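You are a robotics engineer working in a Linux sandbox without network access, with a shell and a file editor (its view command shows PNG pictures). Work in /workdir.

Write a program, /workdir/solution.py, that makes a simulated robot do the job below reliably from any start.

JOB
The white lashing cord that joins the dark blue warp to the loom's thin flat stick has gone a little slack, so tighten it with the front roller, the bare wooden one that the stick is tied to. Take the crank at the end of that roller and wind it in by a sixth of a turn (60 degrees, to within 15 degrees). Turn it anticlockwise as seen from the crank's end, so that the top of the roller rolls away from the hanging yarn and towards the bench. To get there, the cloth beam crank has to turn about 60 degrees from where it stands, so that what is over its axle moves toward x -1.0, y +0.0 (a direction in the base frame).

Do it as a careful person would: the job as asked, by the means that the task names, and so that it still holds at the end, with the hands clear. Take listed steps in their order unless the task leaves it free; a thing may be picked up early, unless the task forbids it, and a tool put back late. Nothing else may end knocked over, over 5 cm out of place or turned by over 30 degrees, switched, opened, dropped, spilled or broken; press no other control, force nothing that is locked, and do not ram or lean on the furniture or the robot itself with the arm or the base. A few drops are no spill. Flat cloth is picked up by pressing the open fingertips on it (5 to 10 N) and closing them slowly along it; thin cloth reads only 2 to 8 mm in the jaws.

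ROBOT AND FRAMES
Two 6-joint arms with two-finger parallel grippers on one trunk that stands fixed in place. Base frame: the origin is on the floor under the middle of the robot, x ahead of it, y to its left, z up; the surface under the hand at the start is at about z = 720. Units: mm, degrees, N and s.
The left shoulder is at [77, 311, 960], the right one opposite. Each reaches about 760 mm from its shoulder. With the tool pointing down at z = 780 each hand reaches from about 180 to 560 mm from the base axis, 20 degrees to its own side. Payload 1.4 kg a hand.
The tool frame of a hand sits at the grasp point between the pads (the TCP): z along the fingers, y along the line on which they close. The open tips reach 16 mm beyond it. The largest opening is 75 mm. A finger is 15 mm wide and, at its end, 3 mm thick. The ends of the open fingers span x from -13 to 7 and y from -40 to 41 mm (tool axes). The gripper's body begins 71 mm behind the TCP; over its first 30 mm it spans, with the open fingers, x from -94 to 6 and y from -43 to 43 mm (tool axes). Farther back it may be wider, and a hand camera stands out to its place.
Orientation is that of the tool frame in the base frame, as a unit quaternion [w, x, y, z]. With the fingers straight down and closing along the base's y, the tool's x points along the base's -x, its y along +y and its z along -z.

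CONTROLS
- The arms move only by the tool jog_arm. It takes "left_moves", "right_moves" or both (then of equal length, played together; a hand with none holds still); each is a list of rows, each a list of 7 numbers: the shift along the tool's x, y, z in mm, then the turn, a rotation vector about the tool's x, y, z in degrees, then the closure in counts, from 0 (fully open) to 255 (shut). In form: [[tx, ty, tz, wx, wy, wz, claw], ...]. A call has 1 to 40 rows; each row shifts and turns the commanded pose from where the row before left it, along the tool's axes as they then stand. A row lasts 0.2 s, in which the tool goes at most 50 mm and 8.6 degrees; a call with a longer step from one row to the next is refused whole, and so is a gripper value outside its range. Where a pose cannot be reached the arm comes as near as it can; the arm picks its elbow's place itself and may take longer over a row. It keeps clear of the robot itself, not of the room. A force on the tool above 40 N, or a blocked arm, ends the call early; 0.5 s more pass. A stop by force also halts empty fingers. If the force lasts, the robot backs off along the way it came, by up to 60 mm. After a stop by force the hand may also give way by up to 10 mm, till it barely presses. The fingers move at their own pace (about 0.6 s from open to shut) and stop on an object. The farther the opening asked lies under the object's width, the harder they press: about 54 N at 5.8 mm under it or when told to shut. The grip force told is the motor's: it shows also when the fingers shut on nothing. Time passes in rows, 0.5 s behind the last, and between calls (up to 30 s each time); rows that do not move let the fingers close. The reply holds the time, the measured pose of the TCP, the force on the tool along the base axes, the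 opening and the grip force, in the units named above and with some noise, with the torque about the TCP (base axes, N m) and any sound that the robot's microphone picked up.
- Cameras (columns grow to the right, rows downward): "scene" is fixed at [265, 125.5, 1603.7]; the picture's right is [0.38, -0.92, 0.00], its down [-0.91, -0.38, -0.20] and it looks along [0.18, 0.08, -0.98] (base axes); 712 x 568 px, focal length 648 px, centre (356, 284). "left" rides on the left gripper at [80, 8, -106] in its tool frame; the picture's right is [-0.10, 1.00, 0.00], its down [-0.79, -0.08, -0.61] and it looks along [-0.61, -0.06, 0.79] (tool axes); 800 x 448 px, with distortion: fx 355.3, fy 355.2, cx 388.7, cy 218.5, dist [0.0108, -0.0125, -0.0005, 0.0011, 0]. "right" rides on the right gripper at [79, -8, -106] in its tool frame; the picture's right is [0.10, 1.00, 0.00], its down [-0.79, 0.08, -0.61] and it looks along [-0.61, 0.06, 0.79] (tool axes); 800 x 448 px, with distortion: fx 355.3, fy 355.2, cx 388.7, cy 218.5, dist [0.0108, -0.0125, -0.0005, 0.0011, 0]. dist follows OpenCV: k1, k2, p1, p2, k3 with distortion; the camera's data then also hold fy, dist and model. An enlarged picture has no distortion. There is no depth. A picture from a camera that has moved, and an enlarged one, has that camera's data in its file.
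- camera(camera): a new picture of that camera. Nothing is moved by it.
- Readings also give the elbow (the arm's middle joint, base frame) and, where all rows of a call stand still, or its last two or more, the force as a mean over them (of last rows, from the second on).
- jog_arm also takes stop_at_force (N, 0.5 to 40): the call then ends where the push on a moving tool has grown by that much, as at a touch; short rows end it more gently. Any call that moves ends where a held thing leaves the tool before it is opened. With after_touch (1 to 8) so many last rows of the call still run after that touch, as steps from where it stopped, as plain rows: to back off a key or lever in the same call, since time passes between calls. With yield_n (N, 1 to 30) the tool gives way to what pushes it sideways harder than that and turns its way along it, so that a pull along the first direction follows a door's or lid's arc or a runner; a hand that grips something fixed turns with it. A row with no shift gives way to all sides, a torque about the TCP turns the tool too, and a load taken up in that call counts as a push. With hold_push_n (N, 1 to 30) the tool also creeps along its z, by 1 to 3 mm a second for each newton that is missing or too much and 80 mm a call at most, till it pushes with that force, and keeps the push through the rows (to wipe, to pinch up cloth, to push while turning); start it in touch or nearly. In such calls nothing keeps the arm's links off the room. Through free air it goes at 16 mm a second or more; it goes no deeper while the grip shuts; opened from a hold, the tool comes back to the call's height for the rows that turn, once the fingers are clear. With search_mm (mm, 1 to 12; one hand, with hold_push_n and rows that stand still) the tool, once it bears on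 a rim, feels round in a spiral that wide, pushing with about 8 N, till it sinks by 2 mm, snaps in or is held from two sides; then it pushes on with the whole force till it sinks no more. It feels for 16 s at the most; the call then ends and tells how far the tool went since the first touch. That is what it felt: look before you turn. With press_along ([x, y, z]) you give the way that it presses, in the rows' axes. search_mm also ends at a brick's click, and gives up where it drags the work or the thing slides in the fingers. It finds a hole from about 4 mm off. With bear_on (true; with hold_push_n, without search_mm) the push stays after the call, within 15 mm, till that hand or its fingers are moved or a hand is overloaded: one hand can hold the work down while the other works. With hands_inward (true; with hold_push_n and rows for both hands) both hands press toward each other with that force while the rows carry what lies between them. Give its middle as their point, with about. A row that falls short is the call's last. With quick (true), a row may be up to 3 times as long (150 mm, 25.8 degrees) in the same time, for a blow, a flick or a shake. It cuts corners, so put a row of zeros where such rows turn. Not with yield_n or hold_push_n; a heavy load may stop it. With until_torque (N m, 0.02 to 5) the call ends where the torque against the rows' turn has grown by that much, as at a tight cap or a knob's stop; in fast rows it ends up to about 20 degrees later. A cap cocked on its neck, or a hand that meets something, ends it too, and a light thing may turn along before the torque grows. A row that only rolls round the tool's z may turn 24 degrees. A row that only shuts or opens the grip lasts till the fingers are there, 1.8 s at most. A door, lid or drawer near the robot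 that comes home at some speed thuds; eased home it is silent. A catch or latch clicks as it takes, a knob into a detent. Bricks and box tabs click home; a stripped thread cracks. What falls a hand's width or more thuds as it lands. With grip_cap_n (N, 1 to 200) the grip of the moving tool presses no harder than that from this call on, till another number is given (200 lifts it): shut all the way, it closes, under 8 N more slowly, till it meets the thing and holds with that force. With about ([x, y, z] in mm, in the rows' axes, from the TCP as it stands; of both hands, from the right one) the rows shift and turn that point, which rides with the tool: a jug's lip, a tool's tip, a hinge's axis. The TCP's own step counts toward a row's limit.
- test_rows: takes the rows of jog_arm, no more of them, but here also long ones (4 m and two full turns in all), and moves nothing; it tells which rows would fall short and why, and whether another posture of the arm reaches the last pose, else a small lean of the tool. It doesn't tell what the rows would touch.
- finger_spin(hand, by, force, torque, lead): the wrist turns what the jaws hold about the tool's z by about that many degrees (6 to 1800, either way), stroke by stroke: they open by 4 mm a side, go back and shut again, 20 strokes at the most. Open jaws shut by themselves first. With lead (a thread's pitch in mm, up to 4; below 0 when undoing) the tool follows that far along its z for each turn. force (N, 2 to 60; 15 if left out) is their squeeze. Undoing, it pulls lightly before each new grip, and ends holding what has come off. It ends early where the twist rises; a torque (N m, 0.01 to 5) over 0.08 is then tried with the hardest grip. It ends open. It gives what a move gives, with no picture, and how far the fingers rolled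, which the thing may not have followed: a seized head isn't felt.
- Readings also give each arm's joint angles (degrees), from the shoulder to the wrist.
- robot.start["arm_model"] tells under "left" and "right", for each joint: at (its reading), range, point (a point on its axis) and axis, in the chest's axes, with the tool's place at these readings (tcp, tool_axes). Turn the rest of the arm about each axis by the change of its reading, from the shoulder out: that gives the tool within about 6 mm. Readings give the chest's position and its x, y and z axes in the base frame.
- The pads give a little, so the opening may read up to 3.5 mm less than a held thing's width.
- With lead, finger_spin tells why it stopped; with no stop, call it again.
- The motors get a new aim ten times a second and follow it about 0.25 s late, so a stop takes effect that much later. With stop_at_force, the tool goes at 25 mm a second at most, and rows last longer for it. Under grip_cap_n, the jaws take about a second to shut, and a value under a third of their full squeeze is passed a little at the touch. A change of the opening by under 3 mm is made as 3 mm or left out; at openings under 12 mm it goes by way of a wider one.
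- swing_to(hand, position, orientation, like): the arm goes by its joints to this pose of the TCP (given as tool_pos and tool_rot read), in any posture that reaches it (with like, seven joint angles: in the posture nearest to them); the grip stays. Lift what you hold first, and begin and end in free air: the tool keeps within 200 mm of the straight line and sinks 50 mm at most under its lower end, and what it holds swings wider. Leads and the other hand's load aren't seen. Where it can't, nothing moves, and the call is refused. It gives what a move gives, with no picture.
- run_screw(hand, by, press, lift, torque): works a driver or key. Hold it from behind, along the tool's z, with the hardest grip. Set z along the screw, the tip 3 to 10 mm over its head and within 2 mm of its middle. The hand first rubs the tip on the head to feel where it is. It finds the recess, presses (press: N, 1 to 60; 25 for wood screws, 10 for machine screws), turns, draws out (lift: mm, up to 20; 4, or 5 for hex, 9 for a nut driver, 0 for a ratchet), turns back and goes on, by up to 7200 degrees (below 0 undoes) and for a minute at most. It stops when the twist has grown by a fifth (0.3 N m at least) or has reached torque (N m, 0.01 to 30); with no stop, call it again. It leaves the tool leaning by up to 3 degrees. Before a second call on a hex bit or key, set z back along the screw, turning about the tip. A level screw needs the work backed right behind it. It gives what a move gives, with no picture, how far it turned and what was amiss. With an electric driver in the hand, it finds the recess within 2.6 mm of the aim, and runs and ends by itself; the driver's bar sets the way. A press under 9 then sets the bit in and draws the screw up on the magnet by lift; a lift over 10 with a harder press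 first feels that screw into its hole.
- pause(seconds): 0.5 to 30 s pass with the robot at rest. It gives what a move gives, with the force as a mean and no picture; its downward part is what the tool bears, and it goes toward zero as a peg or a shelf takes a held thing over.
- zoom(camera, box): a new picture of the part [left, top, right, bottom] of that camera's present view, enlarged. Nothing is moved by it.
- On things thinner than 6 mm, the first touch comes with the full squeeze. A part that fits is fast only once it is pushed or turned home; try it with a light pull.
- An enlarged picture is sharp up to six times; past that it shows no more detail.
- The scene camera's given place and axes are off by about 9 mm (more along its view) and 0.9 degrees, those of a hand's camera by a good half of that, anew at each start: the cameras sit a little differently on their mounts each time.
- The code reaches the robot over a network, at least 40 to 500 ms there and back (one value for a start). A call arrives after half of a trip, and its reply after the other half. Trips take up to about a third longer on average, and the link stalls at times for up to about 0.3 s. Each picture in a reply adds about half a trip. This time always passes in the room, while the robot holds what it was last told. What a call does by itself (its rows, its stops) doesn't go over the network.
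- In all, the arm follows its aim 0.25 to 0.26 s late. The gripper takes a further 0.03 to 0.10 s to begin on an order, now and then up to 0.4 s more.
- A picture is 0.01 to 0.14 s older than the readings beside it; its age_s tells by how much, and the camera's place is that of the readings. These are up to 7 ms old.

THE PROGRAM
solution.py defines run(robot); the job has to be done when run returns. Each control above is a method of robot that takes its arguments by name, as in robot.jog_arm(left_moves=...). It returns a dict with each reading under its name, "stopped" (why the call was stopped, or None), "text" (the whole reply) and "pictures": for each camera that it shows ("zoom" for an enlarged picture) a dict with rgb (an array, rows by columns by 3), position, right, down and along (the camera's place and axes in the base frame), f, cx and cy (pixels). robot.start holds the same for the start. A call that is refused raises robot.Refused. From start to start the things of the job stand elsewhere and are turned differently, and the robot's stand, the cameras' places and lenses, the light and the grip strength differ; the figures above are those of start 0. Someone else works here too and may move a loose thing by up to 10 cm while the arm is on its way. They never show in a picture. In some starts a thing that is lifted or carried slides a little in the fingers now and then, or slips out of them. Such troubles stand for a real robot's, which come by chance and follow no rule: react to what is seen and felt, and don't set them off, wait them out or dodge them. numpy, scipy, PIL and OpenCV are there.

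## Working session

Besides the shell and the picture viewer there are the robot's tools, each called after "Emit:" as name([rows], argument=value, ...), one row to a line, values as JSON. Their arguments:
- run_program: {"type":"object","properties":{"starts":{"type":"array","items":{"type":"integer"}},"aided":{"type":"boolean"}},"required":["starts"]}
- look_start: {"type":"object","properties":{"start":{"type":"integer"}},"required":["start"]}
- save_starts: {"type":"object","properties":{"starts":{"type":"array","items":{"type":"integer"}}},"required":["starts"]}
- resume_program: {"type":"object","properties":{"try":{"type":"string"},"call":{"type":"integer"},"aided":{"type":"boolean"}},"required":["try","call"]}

Start 0 reads:
time_s: 0.0
left_tool_pos: [338.5, 518.1, 900.1]
left_tool_rot: [-0.002, -0.001, 1.0, 0.004]
left_ft_force: [-0.1, -0.3, -0.1]
left_torque: [0.06, -0.01, 0.01]
left_finger_gap: 75.0
left_grip_force: 0.1
left_joint angles: [-33.9, 27.6, 0.0, 88.4, 63.8, 90.5, -33.8]
left_elbow: [178.0, 378.8, 1194.0]
right_tool_pos: [367.7, -141.2, 941.8]
right_tool_rot: [0.002, -0.002, 1.0, 0.005]
right_ft_force: [0.5, -0.5, 0.2]
right_torque: [0.04, -0.01, 0.01]
right_finger_gap: 75.0
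right_grip_force: 0.0
right_joint angles: [24.1, 25.3, 0.0, 82.3, 72.1, 89.5, 23.9]
right_elbow: [181.0, -245.9, 1198.9]
chest position: [0.2, -0.0, 960.0]
chest axes: [[1.0, -0.0002, 0.0], [0.0002, 1.0, 0.0], [0.0, 0.0, 1.0]]
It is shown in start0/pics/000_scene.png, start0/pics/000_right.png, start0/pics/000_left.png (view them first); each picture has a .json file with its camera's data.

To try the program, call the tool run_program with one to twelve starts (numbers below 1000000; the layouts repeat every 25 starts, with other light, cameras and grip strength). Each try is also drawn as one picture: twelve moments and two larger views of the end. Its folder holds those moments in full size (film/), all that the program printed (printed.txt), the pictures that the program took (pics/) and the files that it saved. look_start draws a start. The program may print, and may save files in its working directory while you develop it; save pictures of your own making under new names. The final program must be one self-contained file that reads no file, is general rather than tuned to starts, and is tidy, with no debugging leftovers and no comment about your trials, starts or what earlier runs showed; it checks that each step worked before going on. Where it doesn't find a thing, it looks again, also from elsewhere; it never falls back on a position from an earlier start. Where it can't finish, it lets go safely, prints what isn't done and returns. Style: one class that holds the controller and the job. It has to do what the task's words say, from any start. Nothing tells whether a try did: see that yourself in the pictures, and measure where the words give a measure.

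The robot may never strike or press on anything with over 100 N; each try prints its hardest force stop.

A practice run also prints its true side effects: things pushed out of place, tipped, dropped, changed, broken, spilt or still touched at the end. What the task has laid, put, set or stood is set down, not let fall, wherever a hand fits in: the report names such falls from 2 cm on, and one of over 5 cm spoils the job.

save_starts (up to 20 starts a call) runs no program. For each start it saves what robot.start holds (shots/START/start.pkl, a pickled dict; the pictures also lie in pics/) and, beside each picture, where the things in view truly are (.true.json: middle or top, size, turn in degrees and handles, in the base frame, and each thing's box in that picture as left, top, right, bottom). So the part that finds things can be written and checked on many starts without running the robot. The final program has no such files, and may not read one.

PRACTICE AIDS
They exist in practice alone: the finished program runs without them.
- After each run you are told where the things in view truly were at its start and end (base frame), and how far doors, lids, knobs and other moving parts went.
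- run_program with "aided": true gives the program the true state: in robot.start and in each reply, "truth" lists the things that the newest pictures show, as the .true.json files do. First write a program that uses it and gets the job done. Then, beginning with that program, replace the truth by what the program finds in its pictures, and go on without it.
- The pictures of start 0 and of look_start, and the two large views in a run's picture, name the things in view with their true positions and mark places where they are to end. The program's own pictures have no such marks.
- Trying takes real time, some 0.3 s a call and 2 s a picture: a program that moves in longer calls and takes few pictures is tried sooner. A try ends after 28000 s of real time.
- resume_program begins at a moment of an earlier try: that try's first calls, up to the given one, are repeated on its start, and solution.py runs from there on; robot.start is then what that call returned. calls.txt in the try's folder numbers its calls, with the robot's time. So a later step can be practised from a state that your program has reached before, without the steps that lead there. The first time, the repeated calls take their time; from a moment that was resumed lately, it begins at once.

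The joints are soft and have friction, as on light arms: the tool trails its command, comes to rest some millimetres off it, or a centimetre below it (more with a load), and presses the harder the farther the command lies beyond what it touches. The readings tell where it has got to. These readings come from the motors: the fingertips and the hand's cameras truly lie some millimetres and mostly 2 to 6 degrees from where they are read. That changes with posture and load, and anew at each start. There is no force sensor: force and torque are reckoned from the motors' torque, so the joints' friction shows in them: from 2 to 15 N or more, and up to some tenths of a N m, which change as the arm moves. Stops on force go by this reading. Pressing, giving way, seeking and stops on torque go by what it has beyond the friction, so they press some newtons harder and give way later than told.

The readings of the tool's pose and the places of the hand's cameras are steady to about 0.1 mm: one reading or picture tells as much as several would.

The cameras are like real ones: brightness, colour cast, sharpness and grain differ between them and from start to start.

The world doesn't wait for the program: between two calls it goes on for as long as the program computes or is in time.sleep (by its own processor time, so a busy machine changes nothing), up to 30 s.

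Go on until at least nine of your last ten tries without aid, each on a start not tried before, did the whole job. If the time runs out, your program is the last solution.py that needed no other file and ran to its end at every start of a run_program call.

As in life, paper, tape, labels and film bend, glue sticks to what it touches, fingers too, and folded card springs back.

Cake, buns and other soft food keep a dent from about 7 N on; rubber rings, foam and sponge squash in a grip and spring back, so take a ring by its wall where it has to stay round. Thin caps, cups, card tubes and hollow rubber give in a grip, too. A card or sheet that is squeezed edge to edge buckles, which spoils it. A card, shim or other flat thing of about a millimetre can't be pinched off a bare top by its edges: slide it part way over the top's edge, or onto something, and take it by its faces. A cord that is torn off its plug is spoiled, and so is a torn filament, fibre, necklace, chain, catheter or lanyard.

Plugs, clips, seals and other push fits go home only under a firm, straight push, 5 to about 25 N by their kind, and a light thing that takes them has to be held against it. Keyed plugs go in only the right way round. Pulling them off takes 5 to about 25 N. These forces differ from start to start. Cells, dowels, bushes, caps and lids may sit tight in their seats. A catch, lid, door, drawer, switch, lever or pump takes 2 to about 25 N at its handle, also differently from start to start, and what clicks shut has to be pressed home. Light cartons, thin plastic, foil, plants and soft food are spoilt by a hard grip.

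```bash
cd /workdir; ls -laR . | head -50; cat start0/pics/*.json
```

```text
.:
total 16
drwxr-xr-x  4 agent agent 4096 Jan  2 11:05 .
drwxr-xr-x 22 root  root  4096 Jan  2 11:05 ..
drwxr-xr-x  2 agent agent 4096 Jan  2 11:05 pics
drwxr-xr-x  3 agent agent 4096 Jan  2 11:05 start0

./pics:
total 8
drwxr-xr-x 2 agent agent 4096 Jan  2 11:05 .
drwxr-xr-x 4 agent agent 4096 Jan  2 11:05 ..

./start0:
total 12
drwxr-xr-x 3 agent agent 4096 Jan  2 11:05 .
drwxr-xr-x 4 agent agent 4096 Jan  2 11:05 ..
drwxr-xr-x 2 agent agent 4096 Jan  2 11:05 pics

./start0/pics:
total 1508
drwxr-xr-x 2 agent agent   4096 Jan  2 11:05 .
drwxr-xr-x 3 agent agent   4096 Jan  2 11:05 ..
-rw-r--r-- 1 agent agent    276 Jan  1  1970 000_left.json
-rw-r--r-- 1 agent agent 420437 Jan  1  1970 000_left.png
-rw-r--r-- 1 agent agent    275 Jan  1  1970 000_right.json
-rw-r--r-- 1 agent agent 436050 Jan  1  1970 000_right.png
-rw-r--r-- 1 agent agent    195 Jan  1  1970 000_scene.json
-rw-r--r-- 1 agent agent 660968 Jan  1  1970 000_scene.png
{"position": [260.1, 525.3, 1006.5], "right": [0.0972, 0.9952, 0.0084], "down": [0.7891, -0.0822, 0.6089], "along": [0.6067, -0.0525, -0.7933], "f": 355.3, "cx": 388.7, "cy": 218.5, "fy": 355.2, "dist": [0.0108, -0.0125, -0.0005, 0.0011, 0], "model": "radial", "age_s": 0.044}{"position": [288.2, -151.1, 1047.4], "right": [-0.0998, 0.995, 0.0103], "down": [0.7848, 0.0724, 0.6155], "along": [0.6117, 0.0695, -0.7881], "f": 355.3, "cx": 388.7, "cy": 218.5, "fy": 355.2, "dist": [0.0108, -0.0125, -0.0005, 0.0011, 0], "model": "radial", "age_s": 0.041}{"position": [265.0, 125.5, 1603.7], "right": [0.3834, -0.9236, 0.0], "down": [-0.9052, -0.3758, -0.1983], "along": [0.1832, 0.076, -0.9801], "f": 648.4, "cx": 356.0, "cy": 284.0, "age_s": 0.084}
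```

View /workdir/start0/pics/000_scene.png

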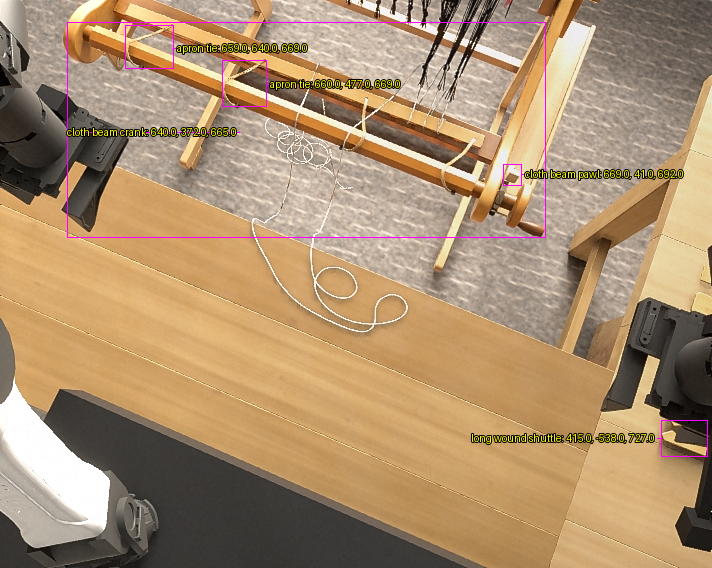

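View /workdir/start0/pics/000_right.png

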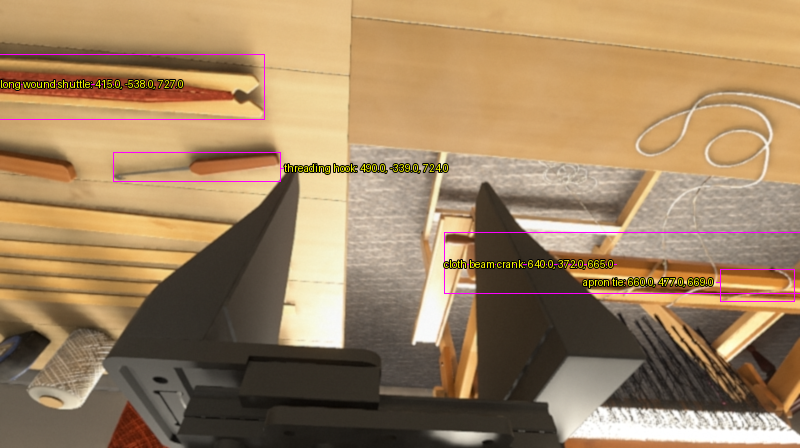

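View /workdir/start0/pics/000_left.png

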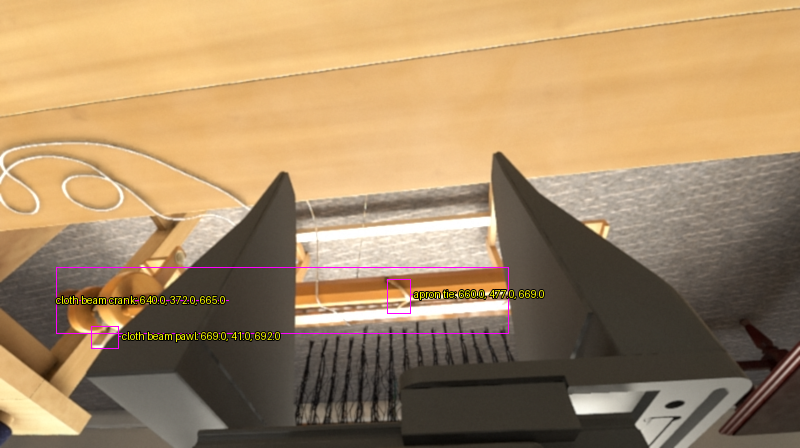

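Emit:
save_starts(starts=[0,1,2,3,4,5,6,7,8,9,10,11,12])

```text
shots/0: start.pkl, pics/000_scene.true.json, pics/000_right.true.json, pics/000_left.true.json
shots/1: start.pkl, pics/000_scene.true.json, pics/000_right.true.json, pics/000_left.true.json
shots/2: start.pkl, pics/000_scene.true.json, pics/000_right.true.json, pics/000_left.true.json
shots/3: start.pkl, pics/000_scene.true.json, pics/000_right.true.json, pics/000_left.true.json
shots/4: start.pkl, pics/000_scene.true.json, pics/000_right.true.json, pics/000_left.true.json
shots/5: start.pkl, pics/000_scene.true.json, pics/000_right.true.json, pics/000_left.true.json
shots/6: start.pkl, pics/000_scene.true.json, pics/000_right.true.json, pics/000_left.true.json
shots/7: start.pkl, pics/000_scene.true.json, pics/000_right.true.json, pics/000_left.true.json
shots/8: start.pkl, pics/000_scene.true.json, pics/000_right.true.json, pics/000_left.true.json
shots/9: start.pkl, pics/000_scene.true.json, pics/000_right.true.json, pics/000_left.true.json
shots/10: start.pkl, pics/000_scene.true.json, pics/000_right.true.json, pics/000_left.true.json
shots/11: start.pkl, pics/000_scene.true.json, pics/000_right.true.json, pics/000_left.true.json
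shots/12: start.pkl, pics/000_scene.true.json, pics/000_right.true.json, pics/000_left.true.json
```

Emit:
look_start(start=1)

```text
time_s: 0.0
left_tool_pos: [336.0, 517.5, 899.2]
left_tool_rot: [0.002, -0.001, 1.0, 0.009]
left_ft_force: [-0.1, 0.0, 0.5]
left_torque: [0.0, 0.0, 0.0]
left_finger_gap: 75.0
left_grip_force: 0.0
left_joint angles: [-33.9, 26.6, 0.0, 90.1, 62.6, 90.7, -33.8]
left_elbow: [175.0, 377.2, 1196.0]
right_tool_pos: [391.9, -199.1, 899.2]
right_tool_rot: [-0.001, 0.0, 1.0, 0.004]
right_ft_force: [-0.3, 0.5, -0.5]
right_torque: [0.0, -0.01, 0.03]
right_finger_gap: 75.0
right_grip_force: 0.2
right_joint angles: [14.8, 27.7, 0.0, 88.6, 63.7, 89.5, 14.8]
right_elbow: [197.9, -264.0, 1194.0]
chest position: [-0.0, -0.1, 960.1]
chest axes: [[1.0, -0.0002, 0.0], [0.0002, 1.0, 0.0], [0.0, 0.0, 1.0]]
pictures: runs/002_start1/pics/000_scene.png, runs/002_start1/pics/000_right.png, runs/002_start1/pics/000_left.png
```

```bash
cd /workdir; cat shots/0/pics/000_scene.true.json; echo; cat shots/0/pics/000_right.true.json; echo; python3 -c "
import pickle
s=pickle.load(open('shots/0/start.pkl','rb'))
for k,v in s.items():
    if k=='pictures':
        for c,p in v.items(): print(c,{a:(b if a!='rgb' else b.shape) for a,b in p.items()})
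    else: print(k,':',v)
"; nproc; free -g; python3 -V; pip list 2>/dev/null
```

```text
{"time_s": 0.0, "things": [{"name": "cloth beam crank", "centre": [640.0, 372.0, 665.0], "handles": [[619.0, -20.0, 653.0]], "moves": "turns", "axis": [0.0, -1.0, 0.0], "pivot": [640.0, 400.0, 665.0], "now": -60.0, "shut_open": [0.0, 360.0], "box": [67, 22, 545, 237]}, {"name": "threading hook", "centre": [490.0, -339.0, 724.0], "size": [182.0, 18.0, 9.0], "yaw": -78.0, "tilt": 0, "foot_top_z": [720.0, 729.0]}, {"name": "apron tie", "centre": [660.0, 477.0, 669.0], "corners": [[716.0, 464.0, 646.0], [716.0, 464.0, 646.0], [621.0, 481.0, 681.0], [620.0, 464.0, 667.0]], "top_z": 685.0, "box": [222, 60, 266, 106]}, {"name": "apron tie", "centre": [659.0, 640.0, 669.0], "corners": [[714.0, 626.0, 645.0], [714.0, 626.0, 645.0], [622.0, 643.0, 682.0], [620.0, 626.0, 667.0]], "top_z": 685.0, "box": [125, 25, 173, 68]}, {"name": "cloth beam pawl", "centre": [669.0, 41.0, 692.0], "handles": [[664.0, 39.0, 706.0]], "moves": "turns", "axis": [0.0, 1.0, 0.0], "pivot": [686.0, 44.0, 673.0], "now": 1.7, "shut_open": [0.0, 100.0], "box": [503, 164, 521, 185]}, {"name": "long wound shuttle", "centre": [415.0, -538.0, 727.0], "size": [560.0, 38.0, 15.0], "yaw": -89.0, "tilt": 0, "foot_top_z": [720.0, 735.0], "box": [661, 420, 707, 456]}]}
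{"time_s": 0.0, "things": [{"name": "cloth beam crank", "centre": [640.0, 372.0, 665.0], "handles": [[619.0, -20.0, 653.0]], "moves": "turns", "axis": [0.0, -1.0, 0.0], "pivot": [640.0, 400.0, 665.0], "now": -60.0, "shut_open": [0.0, 360.0], "box": [444, 232, 807, 293]}, {"name": "threading hook", "centre": [490.0, -339.0, 724.0], "size": [182.0, 18.0, 9.0], "yaw": -78.0, "tilt": 0, "foot_top_z": [720.0, 729.0], "box": [113, 152, 280, 181]}, {"name": "apron tie", "centre": [660.0, 477.0, 669.0], "corners": [[716.0, 464.0, 646.0], [716.0, 464.0, 646.0], [621.0, 481.0, 681.0], [620.0, 464.0, 667.0]], "top_z": 685.0, "box": [720, 269, 794, 301]}, {"name": "apron tie", "centre": [659.0, 640.0, 669.0], "corners": [[714.0, 626.0, 645.0], [714.0, 626.0, 645.0], [622.0, 643.0, 682.0], [620.0, 626.0, 667.0]], "top_z": 685.0}, {"name": "cloth beam pawl", "centre": [669.0, 41.0, 692.0], "handles": [[664.0, 39.0, 706.0]], "moves": "turns", "axis": [0.0, 1.0, 0.0], "pivot": [686.0, 44.0, 673.0], "now": 1.7, "shut_open": [0.0, 100.0]}, {"name": "long wound shuttle", "centre": [415.0, -538.0, 727.0], "size": [560.0, 38.0, 15.0], "yaw": -89.0, "tilt": 0, "foot_top_z": [720.0, 735.0], "box": [-26, 54, 264, 119]}]}
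stopped : None
text : time_s: 0.0
left_tool_pos: [338.5, 518.1, 900.1]
left_tool_rot: [-0.002, -0.001, 1.0, 0.004]
left_ft_force: [-0.1, -0.3, -0.1]
left_torque: [0.06, -0.01, 0.01]
left_finger_gap: 75.0
left_grip_force: 0.1
left_joint angles: [-33.9, 27.6, 0.0, 88.4, 63.8, 90.5, -33.8]
left_elbow: [178.0, 378.8, 1194.0]
right_tool_pos: [367.7, -141.2, 941.8]
right_tool_rot: [0.002, -0.002, 1.0, 0.005]
right_ft_force: [0.5, -0.5, 0.2]
right_torque: [0.04, -0.01, 0.01]
right_finger_gap: 75.0
right_grip_force: 0.0
right_joint angles: [24.1, 25.3, 0.0, 82.3, 72.1, 89.5, 23.9]
right_elbow: [181.0, -245.9, 1198.9]
chest position: [0.2, -0.0, 960.0]
chest axes: [[1.0, -0.0002, 0.0], [0.0002, 1.0, 0.0], [0.0, 0.0, 1.0]]
time_s : 0.0
left_tool_pos : [338.5, 518.1, 900.1]
left_tool_rot : [-0.002, -0.001, 1.0, 0.004]
left_ft_force : [-0.1, -0.3, -0.1]
left_torque : [0.06, -0.01, 0.01]
left_finger_gap : 75.0
left_grip_force : 0.1
left_joint angles : [-33.9, 27.6, 0.0, 88.4, 63.8, 90.5, -33.8]
left_elbow : [178.0, 378.8, 1194.0]
right_tool_pos : [367.7, -141.2, 941.8]
right_tool_rot : [0.002, -0.002, 1.0, 0.005]
right_ft_force : [0.5, -0.5, 0.2]
right_torque : [0.04, -0.01, 0.01]
right_finger_gap : 75.0
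right_grip_force : 0.0
right_joint angles : [24.1, 25.3, 0.0, 82.3, 72.1, 89.5, 23.9]
right_elbow : [181.0, -245.9, 1198.9]
chest position : [0.2, -0.0, 960.0]
chest axes : [[1.0, -0.0002, 0.0], [0.0002, 1.0, 0.0], [0.0, 0.0, 1.0]]
scene {'position': array([ 265. ,  125.5, 1603.7]), 'right': array([ 0.3834, -0.9236,  0.    ]), 'down': array([-0.9052, -0.3758, -0.1983]), 'along': array([ 0.1832,  0.076 , -0.9801]), 'f': 648.4, 'cx': 356.0, 'cy': 284.0, 'age_s': 0.084, 'rgb': (568, 712, 3)}
right {'position': array([ 288.2, -151.1, 1047.4]), 'right': array([-0.0998,  0.995 ,  0.0103]), 'down': array([0.7848, 0.0724, 0.6155]), 'along': array([ 0.6117,  0.0695, -0.7881]), 'f': 355.3, 'cx': 388.7, 'cy': 218.5, 'fy': 355.2, 'dist': array([ 0.0108, -0.0125, -0.0005,  0.0011,  0.    ]), 'model': 'radial', 'age_s': 0.041, 'rgb': (448, 800, 3)}
left {'position': array([ 260.1,  525.3, 1006.5]), 'right': array([0.0972, 0.9952, 0.0084]), 'down': array([ 0.7891, -0.0822,  0.6089]), 'along': array([ 0.6067, -0.0525, -0.7933]), 'f': 355.3, 'cx': 388.7, 'cy': 218.5, 'fy': 355.2, 'dist': array([ 0.0108, -0.0125, -0.0005,  0.0011,  0.    ]), 'model': 'radial', 'age_s': 0.044, 'rgb': (448, 800, 3)}
arm_model : {'left': {'at': [-33.88, 27.64, 0.0, 88.44, 63.83, 90.49, -33.8], 'range': [[-148.0, 173.0], [-88.0, 118.0], [0.0, 0.0], [2.0, 175.0], [-88.0, 88.0], [2.0, 178.0], [-118.0, 118.0]], 'point': [[60.0, 300.0, -40.9], [76.6, 311.1, 0.0], [76.6, 311.1, 0.0], [178.3, 379.4, 233.9], [382.9, 516.8, 180.0], [415.8, 538.9, 106.1], [382.8, 517.1, 70.7]], 'axis': [[0.0, 0.0, -1.0], [-0.5575, 0.8302, 0.0], [0.0, 0.0, 0.0], [-0.5575, 0.8302, 0.0], [-0.5575, 0.8302, 0.0], [0.8302, 0.5575, 0.0015], [0.0035, -0.008, 1.0]], 'slides': [False, False, False, False, False, False, False], 'tcp': [338.4, 518.1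, -60.1], 'tool_axes': [[-1.0, -0.0014, 0.0035], [-0.0013, 1.0, 0.008], [-0.0035, 0.008, -1.0]]}, 'right': {'at': [24.09, 25.28, 0.0, 82.28, 72.05, 89.54, 23.9], 'range': [[-148.0, 173.0], [-88.0, 118.0], [0.0, 0.0], [2.0, 175.0], [-88.0, 88.0], [2.0, 178.0], [-118.0, 118.0]], 'point': [[60.0, -300.0, -40.9], [78.2, -291.8, 0.0], [78.2, -291.8, 0.0], [181.2, -245.8, 238.7], [410.9, -143.1, 222.0], [447.4, -126.8, 148.3], [411.5, -142.5, 112.7]], 'axis': [[0.0, 0.0, 1.0], [-0.4082, 0.9129, 0.0], [0.0, 0.0, 0.0], [-0.4082, 0.9129, 0.0], [-0.4082, 0.9129, 0.0], [-0.9129, -0.4082, -0.0067], [0.0029, 0.01, -0.9999]], 'slides': [False, False, False, False, False, False, False], 'tcp': [367.9, -141.4, -18.4], 'tool_axes': [[-1.0, -0.0033, -0.0029], [-0.0033, 0.9999, 0.01], [0.0029, 0.01, -0.9999]]}}
2
               total        used        free      shared  buff/cache   available
Mem:               3           0           3           0           0           3
Swap:              0           0           0
Python 3.13.15
```

```bash
cd /workdir; mkdir -p w; python3 -c "
from PIL import Image
ims=[Image.open(f'shots/{i}/pics/000_scene.png') for i in range(12)]
print([i.size for i in ims])
for k in range(2):
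    M=Image.new('RGB',(712*3,568*2))
    for j in range(6):
        M.paste(ims[k*6+j],((j%3)*712,(j//3)*568))
    M.save(f'w/m{k}.png')
"
python3 -c "
import json
for i in range(13):
    d=json.load(open(f'/workdir/shots/{i}/pics/000_scene.true.json'))
    c=json.load(open(f'/workdir/shots/{i}/pics/000_scene.json'))
    print(i,c['position'],c['f'])
    for t in (d if isinstance(d,list) else d.get('things',d)):
        if 'cloth' in str(t): print('   ',t)
"
```

```text
[(712, 568), (712, 568), (712, 568), (712, 568), (712, 568), (712, 568), (712, 568), (712, 568), (712, 568), (712, 568), (712, 568), (712, 568)]
0 [265.0, 125.5, 1603.7] 648.4
    {'name': 'cloth beam crank', 'centre': [640.0, 372.0, 665.0], 'handles': [[619.0, -20.0, 653.0]], 'moves': 'turns', 'axis': [0.0, -1.0, 0.0], 'pivot': [640.0, 400.0, 665.0], 'now': -60.0, 'shut_open': [0.0, 360.0], 'box': [67, 22, 545, 237]}
    {'name': 'cloth beam pawl', 'centre': [669.0, 41.0, 692.0], 'handles': [[664.0, 39.0, 706.0]], 'moves': 'turns', 'axis': [0.0, 1.0, 0.0], 'pivot': [686.0, 44.0, 673.0], 'now': 1.7, 'shut_open': [0.0, 100.0], 'box': [503, 164, 521, 185]}
1 [206.6, 63.3, 1978.7] 780.3
    {'name': 'cloth beam crank', 'centre': [640.0, 372.0, 665.0], 'handles': [[619.0, -20.0, 653.0]], 'moves': 'turns', 'axis': [0.0, -1.0, 0.0], 'pivot': [640.0, 400.0, 665.0], 'now': -60.0, 'shut_open': [0.0, 360.0], 'box': [129, 45, 512, 276]}
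    {'name': 'cloth beam pawl', 'centre': [669.0, 41.0, 692.0], 'handles': [[664.0, 39.0, 706.0]], 'moves': 'turns', 'axis': [0.0, 1.0, 0.0], 'pivot': [686.0, 44.0, 673.0], 'now': 1.7, 'shut_open': [0.0, 100.0], 'box': [480, 211, 495, 230]}
2 [165.0, 148.1, 1599.4] 597.6
    {'name': 'cloth beam crank', 'centre': [640.0, 372.0, 665.0], 'handles': [[619.0, -20.0, 653.0]], 'moves': 'turns', 'axis': [0.0, -1.0, 0.0], 'pivot': [640.0, 400.0, 665.0], 'now': -60.0, 'shut_open': [0.0, 360.0], 'box': [0, 205, 439, 246]}
3 [190.9, 80.4, 1966.2] 780.3
    {'name': 'cloth beam crank', 'centre': [640.0, 372.0, 665.0], 'handles': [[619.0, -20.0, 653.0]], 'moves': 'turns', 'axis': [0.0, -1.0, 0.0], 'pivot': [640.0, 400.0, 665.0], 'now': -60.0, 'shut_open': [0.0, 360.0], 'box': [111, 38, 520, 245]}
    {'name': 'cloth beam pawl', 'centre': [669.0, 41.0, 692.0], 'handles': [[664.0, 39.0, 706.0]], 'moves': 'turns', 'axis': [0.0, 1.0, 0.0], 'pivot': [686.0, 44.0, 673.0], 'now': 1.7, 'shut_open': [0.0, 100.0], 'box': [484, 180, 499, 199]}
4 [495.1, 219.3, 1642.9] 693.2
    {'name': 'cloth beam crank', 'centre': [640.0, 322.0, 665.0], 'handles': [[619.0, -70.0, 653.0]], 'moves': 'turns', 'axis': [0.0, -1.0, 0.0], 'pivot': [640.0, 350.0, 665.0], 'now': -60.0, 'shut_open': [0.0, 360.0], 'box': [231, 229, 278, 568]}
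5 [508.5, 87.2, 1637.4] 511.9
    {'name': 'cloth beam crank', 'centre': [640.0, 322.0, 665.0], 'handles': [[619.0, -70.0, 653.0]], 'moves': 'turns', 'axis': [0.0, -1.0, 0.0], 'pivot': [640.0, 350.0, 665.0], 'now': -60.0, 'shut_open': [0.0, 360.0], 'box': [344, 114, 597, 448]}
    {'name': 'cloth beam pawl', 'centre': [669.0, -9.0, 692.0], 'handles': [[664.0, -11.0, 706.0]], 'moves': 'turns', 'axis': [0.0, 1.0, 0.0], 'pivot': [686.0, -6.0, 673.0], 'now': 1.7, 'shut_open': [0.0, 100.0], 'box': [387, 423, 407, 437]}
6 [721.8, 302.2, 1649.6] 586.6
    {'name': 'cloth beam crank', 'centre': [690.0, 372.0, 665.0], 'handles': [[669.0, -20.0, 653.0]], 'moves': 'turns', 'axis': [0.0, -1.0, 0.0], 'pivot': [690.0, 400.0, 665.0], 'now': -60.0, 'shut_open': [0.0, 360.0], 'box': [257, 293, 442, 568]}
7 [297.9, 69.2, 1650.6] 527.0
    {'name': 'cloth beam crank', 'centre': [640.0, 372.0, 665.0], 'handles': [[619.0, -20.0, 653.0]], 'moves': 'turns', 'axis': [0.0, -1.0, 0.0], 'pivot': [640.0, 400.0, 665.0], 'now': -60.0, 'shut_open': [0.0, 360.0], 'box': [336, 20, 541, 350]}
    {'name': 'cloth beam pawl', 'centre': [669.0, 41.0, 692.0], 'handles': [[664.0, 39.0, 706.0]], 'moves': 'turns', 'axis': [0.0, 1.0, 0.0], 'pivot': [686.0, 44.0, 673.0], 'now': 1.7, 'shut_open': [0.0, 100.0], 'box': [523, 290, 540, 304]}
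8 [57.0, 147.6, 1898.3] 780.3
    {'name': 'cloth beam crank', 'centre': [640.0, 372.0, 665.0], 'handles': [[619.0, -20.0, 653.0]], 'moves': 'turns', 'axis': [0.0, -1.0, 0.0], 'pivot': [640.0, 400.0, 665.0], 'now': -60.0, 'shut_open': [0.0, 360.0], 'box': [0, 241, 406, 335]}
    {'name': 'cloth beam pawl', 'centre': [669.0, 41.0, 692.0], 'handles': [[664.0, 39.0, 706.0]], 'moves': 'turns', 'axis': [0.0, 1.0, 0.0], 'pivot': [686.0, 44.0, 673.0], 'now': 1.7, 'shut_open': [0.0, 100.0], 'box': [352, 235, 363, 251]}
9 [600.5, 119.5, 1652.6] 675.6
    {'name': 'cloth beam crank', 'centre': [640.0, 372.0, 665.0], 'handles': [[619.0, -20.0, 653.0]], 'moves': 'turns', 'axis': [0.0, -1.0, 0.0], 'pivot': [640.0, 400.0, 665.0], 'now': -60.0, 'shut_open': [0.0, 360.0], 'box': [255, 391, 712, 518]}
10 [520.6, 32.3, 1657.5] 659.0
    {'name': 'cloth beam crank', 'centre': [640.0, 322.0, 665.0], 'handles': [[619.0, -70.0, 653.0]], 'moves': 'turns', 'axis': [0.0, -1.0, 0.0], 'pivot': [640.0, 350.0, 665.0], 'now': -60.0, 'shut_open': [0.0, 360.0], 'box': [332, 223, 712, 519]}
11 [165.5, 125.6, 1975.8] 780.3
    {'name': 'cloth beam crank', 'centre': [690.0, 322.0, 665.0], 'handles': [[669.0, -70.0, 653.0]], 'moves': 'turns', 'axis': [0.0, -1.0, 0.0], 'pivot': [690.0, 350.0, 665.0], 'now': -60.0, 'shut_open': [0.0, 360.0], 'box': [13, 209, 458, 247]}
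12 [423.7, 125.8, 1665.7] 577.0
    {'name': 'cloth beam crank', 'centre': [640.0, 322.0, 665.0], 'handles': [[619.0, -70.0, 653.0]], 'moves': 'turns', 'axis': [0.0, -1.0, 0.0], 'pivot': [640.0, 350.0, 665.0], 'now': -60.0, 'shut_open': [0.0, 360.0], 'box': [15, 113, 486, 154]}
```

View /workdir/w/m0.png

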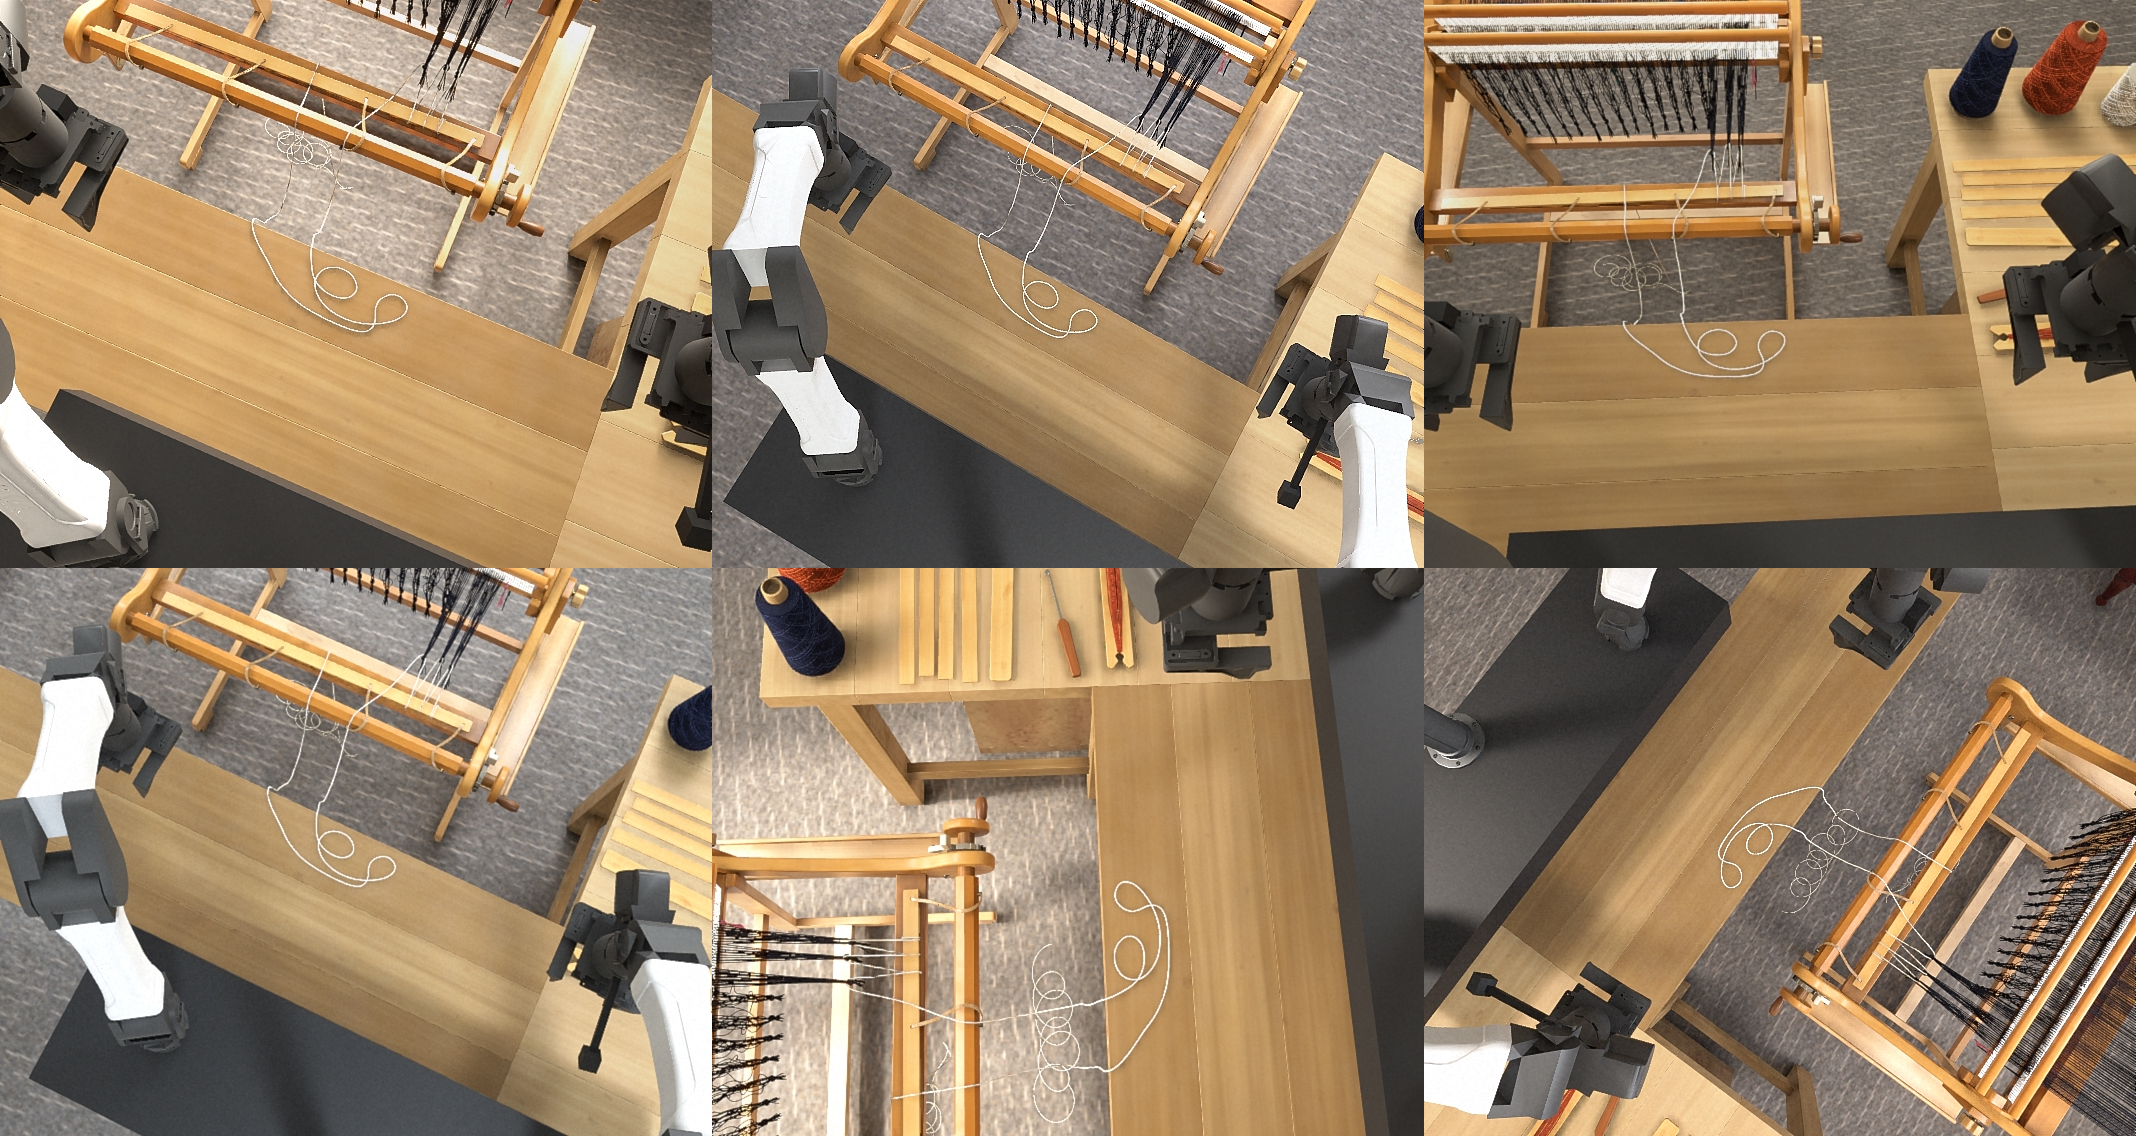

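View /workdir/w/m1.png

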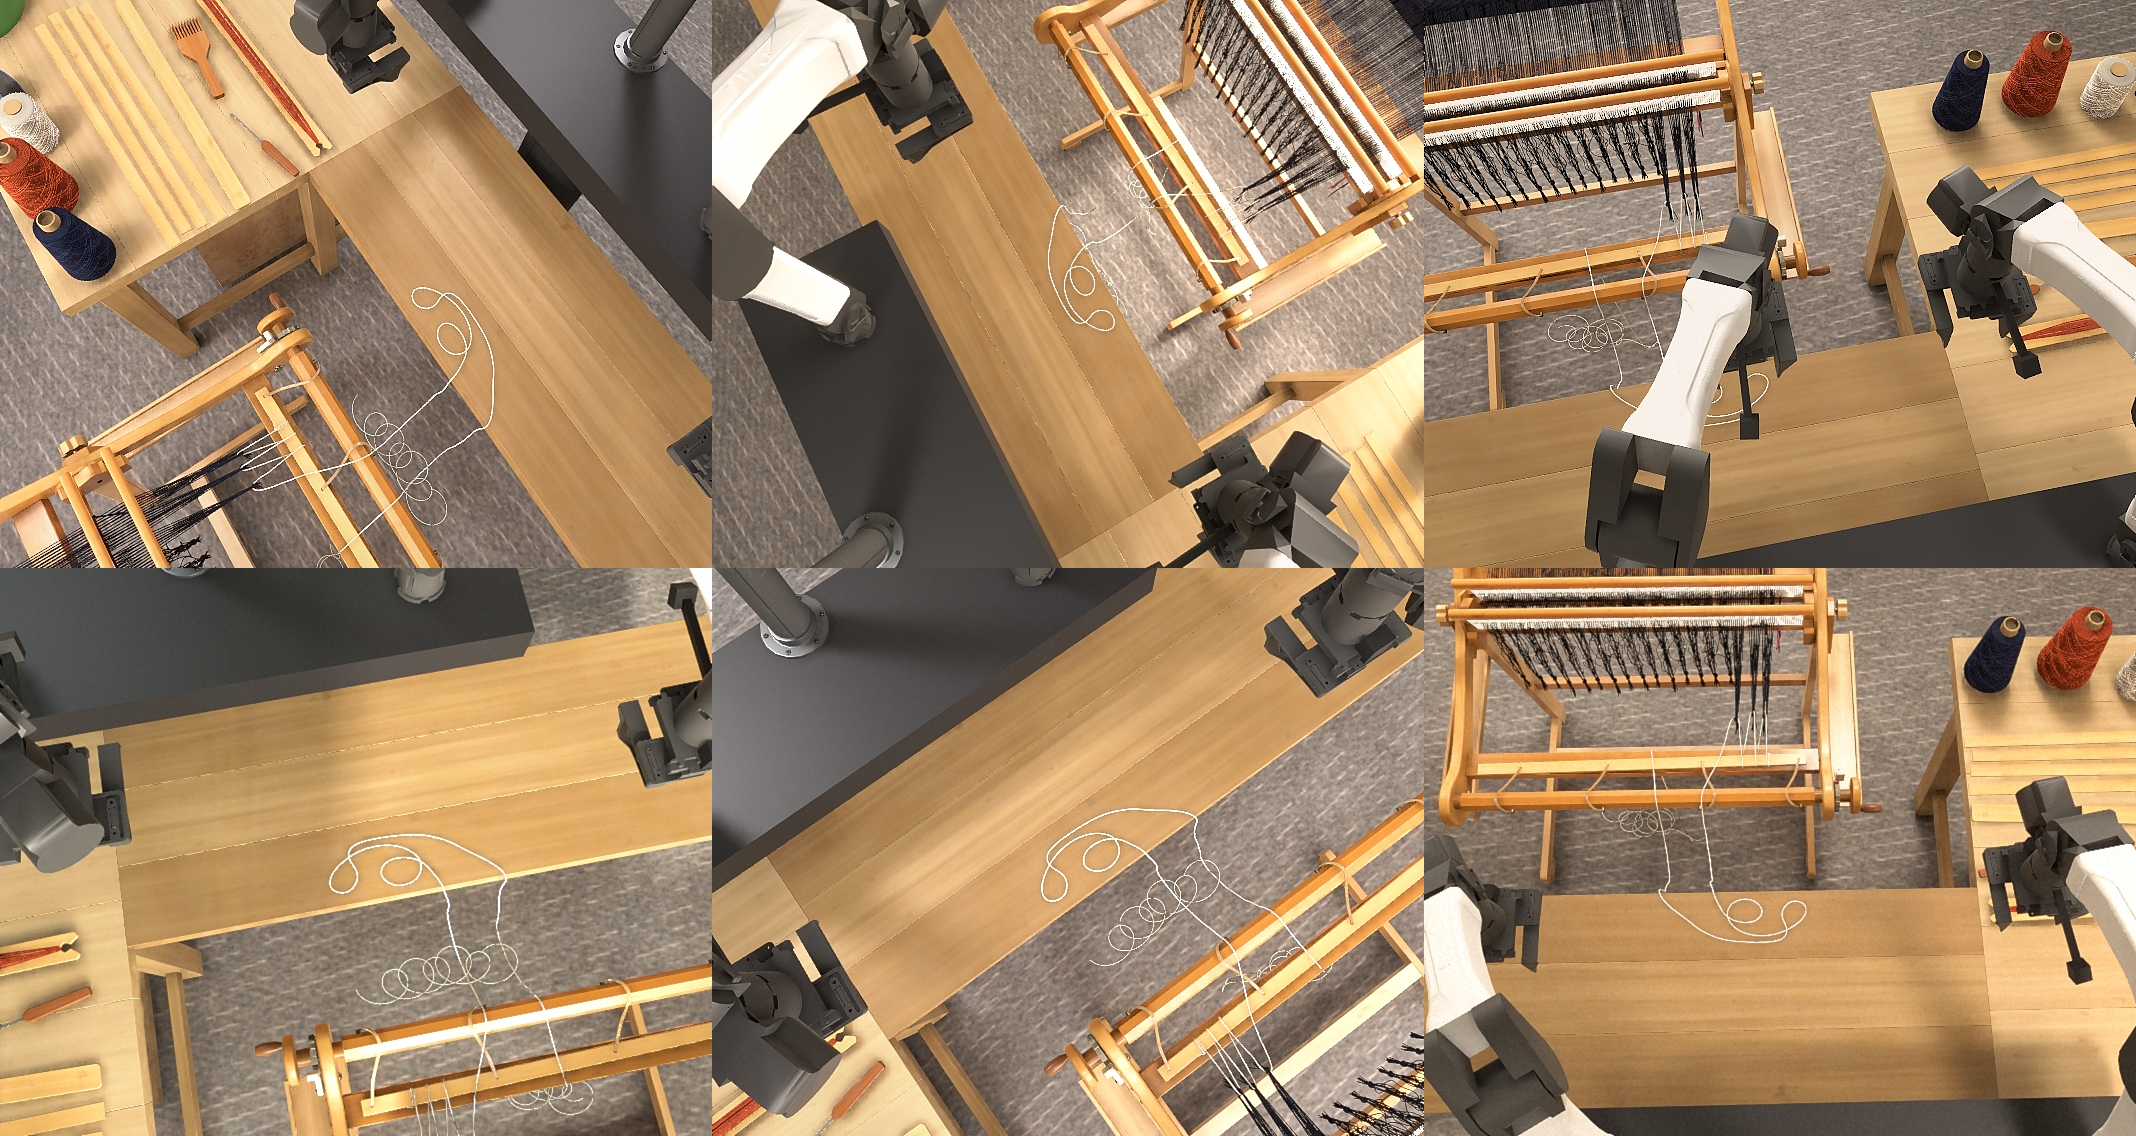

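Emit:
save_starts(starts=[13,14,15,16,17,18,19,20,21,22,23,24])

```text
shots/13: start.pkl, pics/000_scene.true.json, pics/000_right.true.json, pics/000_left.true.json
shots/14: start.pkl, pics/000_scene.true.json, pics/000_right.true.json, pics/000_left.true.json
shots/15: start.pkl, pics/000_scene.true.json, pics/000_right.true.json, pics/000_left.true.json
shots/16: start.pkl, pics/000_scene.true.json, pics/000_right.true.json, pics/000_left.true.json
shots/17: start.pkl, pics/000_scene.true.json, pics/000_right.true.json, pics/000_left.true.json
shots/18: start.pkl, pics/000_scene.true.json, pics/000_right.true.json, pics/000_left.true.json
shots/19: start.pkl, pics/000_scene.true.json, pics/000_right.true.json, pics/000_left.true.json
shots/20: start.pkl, pics/000_scene.true.json, pics/000_right.true.json, pics/000_left.true.json
shots/21: start.pkl, pics/000_scene.true.json, pics/000_right.true.json, pics/000_left.true.json
shots/22: start.pkl, pics/000_scene.true.json, pics/000_right.true.json, pics/000_left.true.json
shots/23: start.pkl, pics/000_scene.true.json, pics/000_right.true.json, pics/000_left.true.json
shots/24: start.pkl, pics/000_scene.true.json, pics/000_right.true.json, pics/000_left.true.json
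```

```bash
cd /workdir; python3 -c "
import json,pickle
for i in range(25):
    d=json.load(open(f'/workdir/shots/{i}/pics/000_scene.true.json'))
    c=json.load(open(f'/workdir/shots/{i}/pics/000_scene.json'))
    s=pickle.load(open(f'shots/{i}/start.pkl','rb'))
    for t in d['things']:
        if 'crank' in t['name']: print(i,t['handles'],t['pivot'],t['axis'],t['now'],c['position'],c['f'],s['right_tool_pos'],s['left_tool_pos'],s['chest position'])
"
python3 -c "
from PIL import Image
import json,numpy as np
M=Image.new('RGB',(400*5,400*5))
for i in range(25):
    d=json.load(open(f'/workdir/shots/{i}/pics/000_scene.true.json'))
    c=json.load(open(f'/workdir/shots/{i}/pics/000_scene.json'))
    t=[t for t in d['things'] if 'crank' in t['name']][0]
    p=np.array(t['handles'][0])-c['position']
    u=c['cx']+c['f']*p@c['right']/(p@c['along']);v=c['cy']+c['f']*p@c['down']/(p@c['along'])
    im=Image.open(f'shots/{i}/pics/000_scene.png').crop((int(u)-60,int(v)-60,int(u)+60,int(v)+60)).resize((400,400),Image.BICUBIC)
    M.paste(im,((i%5)*400,(i//5)*400))
M.save('w/crops.png')
"
```

```text
0 [[619.0, -20.0, 653.0]] [640.0, 400.0, 665.0] [0.0, -1.0, 0.0] -60.0 [265.0, 125.5, 1603.7] 648.4 [367.7, -141.2, 941.8] [338.5, 518.1, 900.1] [0.2, -0.0, 960.0]
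1 [[619.0, -20.0, 653.0]] [640.0, 400.0, 665.0] [0.0, -1.0, 0.0] -60.0 [206.6, 63.3, 1978.7] 780.3 [391.9, -199.1, 899.2] [336.0, 517.5, 899.2] [-0.0, -0.1, 960.1]
2 [[619.0, -20.0, 653.0]] [640.0, 400.0, 665.0] [0.0, -1.0, 0.0] -60.0 [165.0, 148.1, 1599.4] 597.6 [291.2, -161.1, 987.6] [268.4, 458.8, 954.1] [0.1, 0.2, 960.0]
3 [[619.0, -20.0, 653.0]] [640.0, 400.0, 665.0] [0.0, -1.0, 0.0] -60.0 [190.9, 80.4, 1966.2] 780.3 [345.4, -190.5, 890.7] [338.5, 518.1, 885.0] [-0.0, -0.2, 960.0]
4 [[619.0, -70.0, 653.0]] [640.0, 350.0, 665.0] [0.0, -1.0, 0.0] -60.0 [495.1, 219.3, 1642.9] 693.2 [301.6, -142.1, 990.9] [280.2, 436.5, 982.6] [0.0, 0.2, 960.0]
5 [[619.0, -70.0, 653.0]] [640.0, 350.0, 665.0] [0.0, -1.0, 0.0] -60.0 [508.5, 87.2, 1637.4] 511.9 [353.7, -176.9, 889.6] [356.9, 495.1, 914.0] [-0.1, 0.1, 959.9]
6 [[669.0, -20.0, 653.0]] [690.0, 400.0, 665.0] [0.0, -1.0, 0.0] -60.0 [721.8, 302.2, 1649.6] 586.6 [352.1, -179.3, 923.9] [335.2, 518.6, 940.5] [-0.0, 0.0, 959.9]
7 [[619.0, -20.0, 653.0]] [640.0, 400.0, 665.0] [0.0, -1.0, 0.0] -60.0 [297.9, 69.2, 1650.6] 527.0 [364.2, -152.8, 919.5] [269.1, 457.3, 995.0] [0.0, 0.1, 960.0]
8 [[619.0, -20.0, 653.0]] [640.0, 400.0, 665.0] [0.0, -1.0, 0.0] -60.0 [57.0, 147.6, 1898.3] 780.3 [361.2, -156.7, 943.7] [363.9, 147.8, 939.9] [0.1, -0.0, 959.9]
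9 [[619.0, -20.0, 653.0]] [640.0, 400.0, 665.0] [0.0, -1.0, 0.0] -60.0 [600.5, 119.5, 1652.6] 675.6 [308.8, -127.2, 979.7] [336.1, 517.8, 907.7] [0.0, -0.0, 960.0]
10 [[619.0, -70.0, 653.0]] [640.0, 350.0, 665.0] [0.0, -1.0, 0.0] -60.0 [520.6, 32.3, 1657.5] 659.0 [341.0, -197.6, 971.5] [353.1, 490.3, 917.0] [-0.1, -0.1, 960.0]
11 [[669.0, -70.0, 653.0]] [690.0, 350.0, 665.0] [0.0, -1.0, 0.0] -60.0 [165.5, 125.6, 1975.8] 780.3 [394.8, -241.1, 924.8] [353.2, 494.7, 885.4] [-0.2, -0.0, 960.2]
12 [[619.0, -70.0, 653.0]] [640.0, 350.0, 665.0] [0.0, -1.0, 0.0] -60.0 [423.7, 125.8, 1665.7] 577.0 [298.3, -150.8, 979.6] [351.6, 489.9, 948.4] [-0.1, 0.0, 960.1]
13 [[619.0, -20.0, 653.0]] [640.0, 400.0, 665.0] [0.0, -1.0, 0.0] -60.0 [177.2, 114.1, 1594.8] 592.4 [358.9, -164.4, 943.8] [336.3, 518.1, 915.1] [0.0, -0.0, 960.0]
14 [[669.0, -20.0, 653.0]] [690.0, 400.0, 665.0] [0.0, -1.0, 0.0] -60.0 [235.6, 155.2, 1623.4] 593.2 [355.2, -164.4, 932.4] [335.3, 518.9, 941.9] [0.2, 0.2, 960.0]
15 [[619.0, -20.0, 653.0]] [640.0, 400.0, 665.0] [0.0, -1.0, 0.0] -60.0 [608.8, 170.4, 1643.2] 605.9 [358.7, -163.4, 947.4] [336.0, 517.2, 937.4] [0.1, -0.1, 960.1]
16 [[669.0, -20.0, 653.0]] [690.0, 400.0, 665.0] [0.0, -1.0, 0.0] -60.0 [484.1, 15.8, 1657.5] 629.3 [350.3, -180.2, 922.7] [337.0, 517.8, 897.8] [0.2, 0.0, 960.0]
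17 [[619.0, -20.0, 653.0]] [640.0, 400.0, 665.0] [0.0, -1.0, 0.0] -60.0 [258.1, 283.1, 1610.9] 592.0 [364.0, -152.7, 931.0] [334.4, 514.0, 944.8] [-0.1, 0.0, 959.7]
18 [[619.0, -70.0, 653.0]] [640.0, 350.0, 665.0] [0.0, -1.0, 0.0] -60.0 [300.3, 115.0, 1653.2] 610.8 [339.0, -200.6, 974.7] [353.5, 493.9, 939.7] [0.0, 0.1, 959.9]
19 [[619.0, -20.0, 653.0]] [640.0, 400.0, 665.0] [0.0, -1.0, 0.0] -60.0 [215.5, 37.4, 1608.5] 712.2 [387.8, -178.0, 897.9] [335.7, 518.2, 905.7] [-0.2, 0.1, 960.0]
20 [[619.0, -70.0, 653.0]] [640.0, 350.0, 665.0] [0.0, -1.0, 0.0] -60.0 [325.0, 73.4, 1661.1] 539.9 [333.8, -210.5, 937.5] [279.2, 435.9, 984.7] [0.0, 0.1, 959.9]
21 [[619.0, -20.0, 653.0]] [640.0, 400.0, 665.0] [0.0, -1.0, 0.0] -60.0 [151.6, -2.1, 1927.4] 780.3 [368.1, -142.1, 906.2] [338.2, 518.4, 908.3] [0.0, -0.0, 960.0]
22 [[619.0, -20.0, 653.0]] [640.0, 400.0, 665.0] [0.0, -1.0, 0.0] -60.0 [241.2, 119.6, 1595.6] 675.3 [366.2, -141.6, 922.3] [337.7, 518.2, 893.4] [-0.1, -0.1, 960.0]
23 [[619.0, -70.0, 653.0]] [640.0, 350.0, 665.0] [0.0, -1.0, 0.0] -60.0 [229.2, 109.2, 1641.1] 600.3 [361.1, -219.2, 937.7] [280.6, 437.2, 988.7] [0.1, 0.0, 960.0]
24 [[619.0, -20.0, 653.0]] [640.0, 400.0, 665.0] [0.0, -1.0, 0.0] -60.0 [189.5, 21.4, 1609.3] 703.5 [359.8, -161.5, 942.3] [269.7, 457.4, 978.0] [0.2, -0.2, 960.1]
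```

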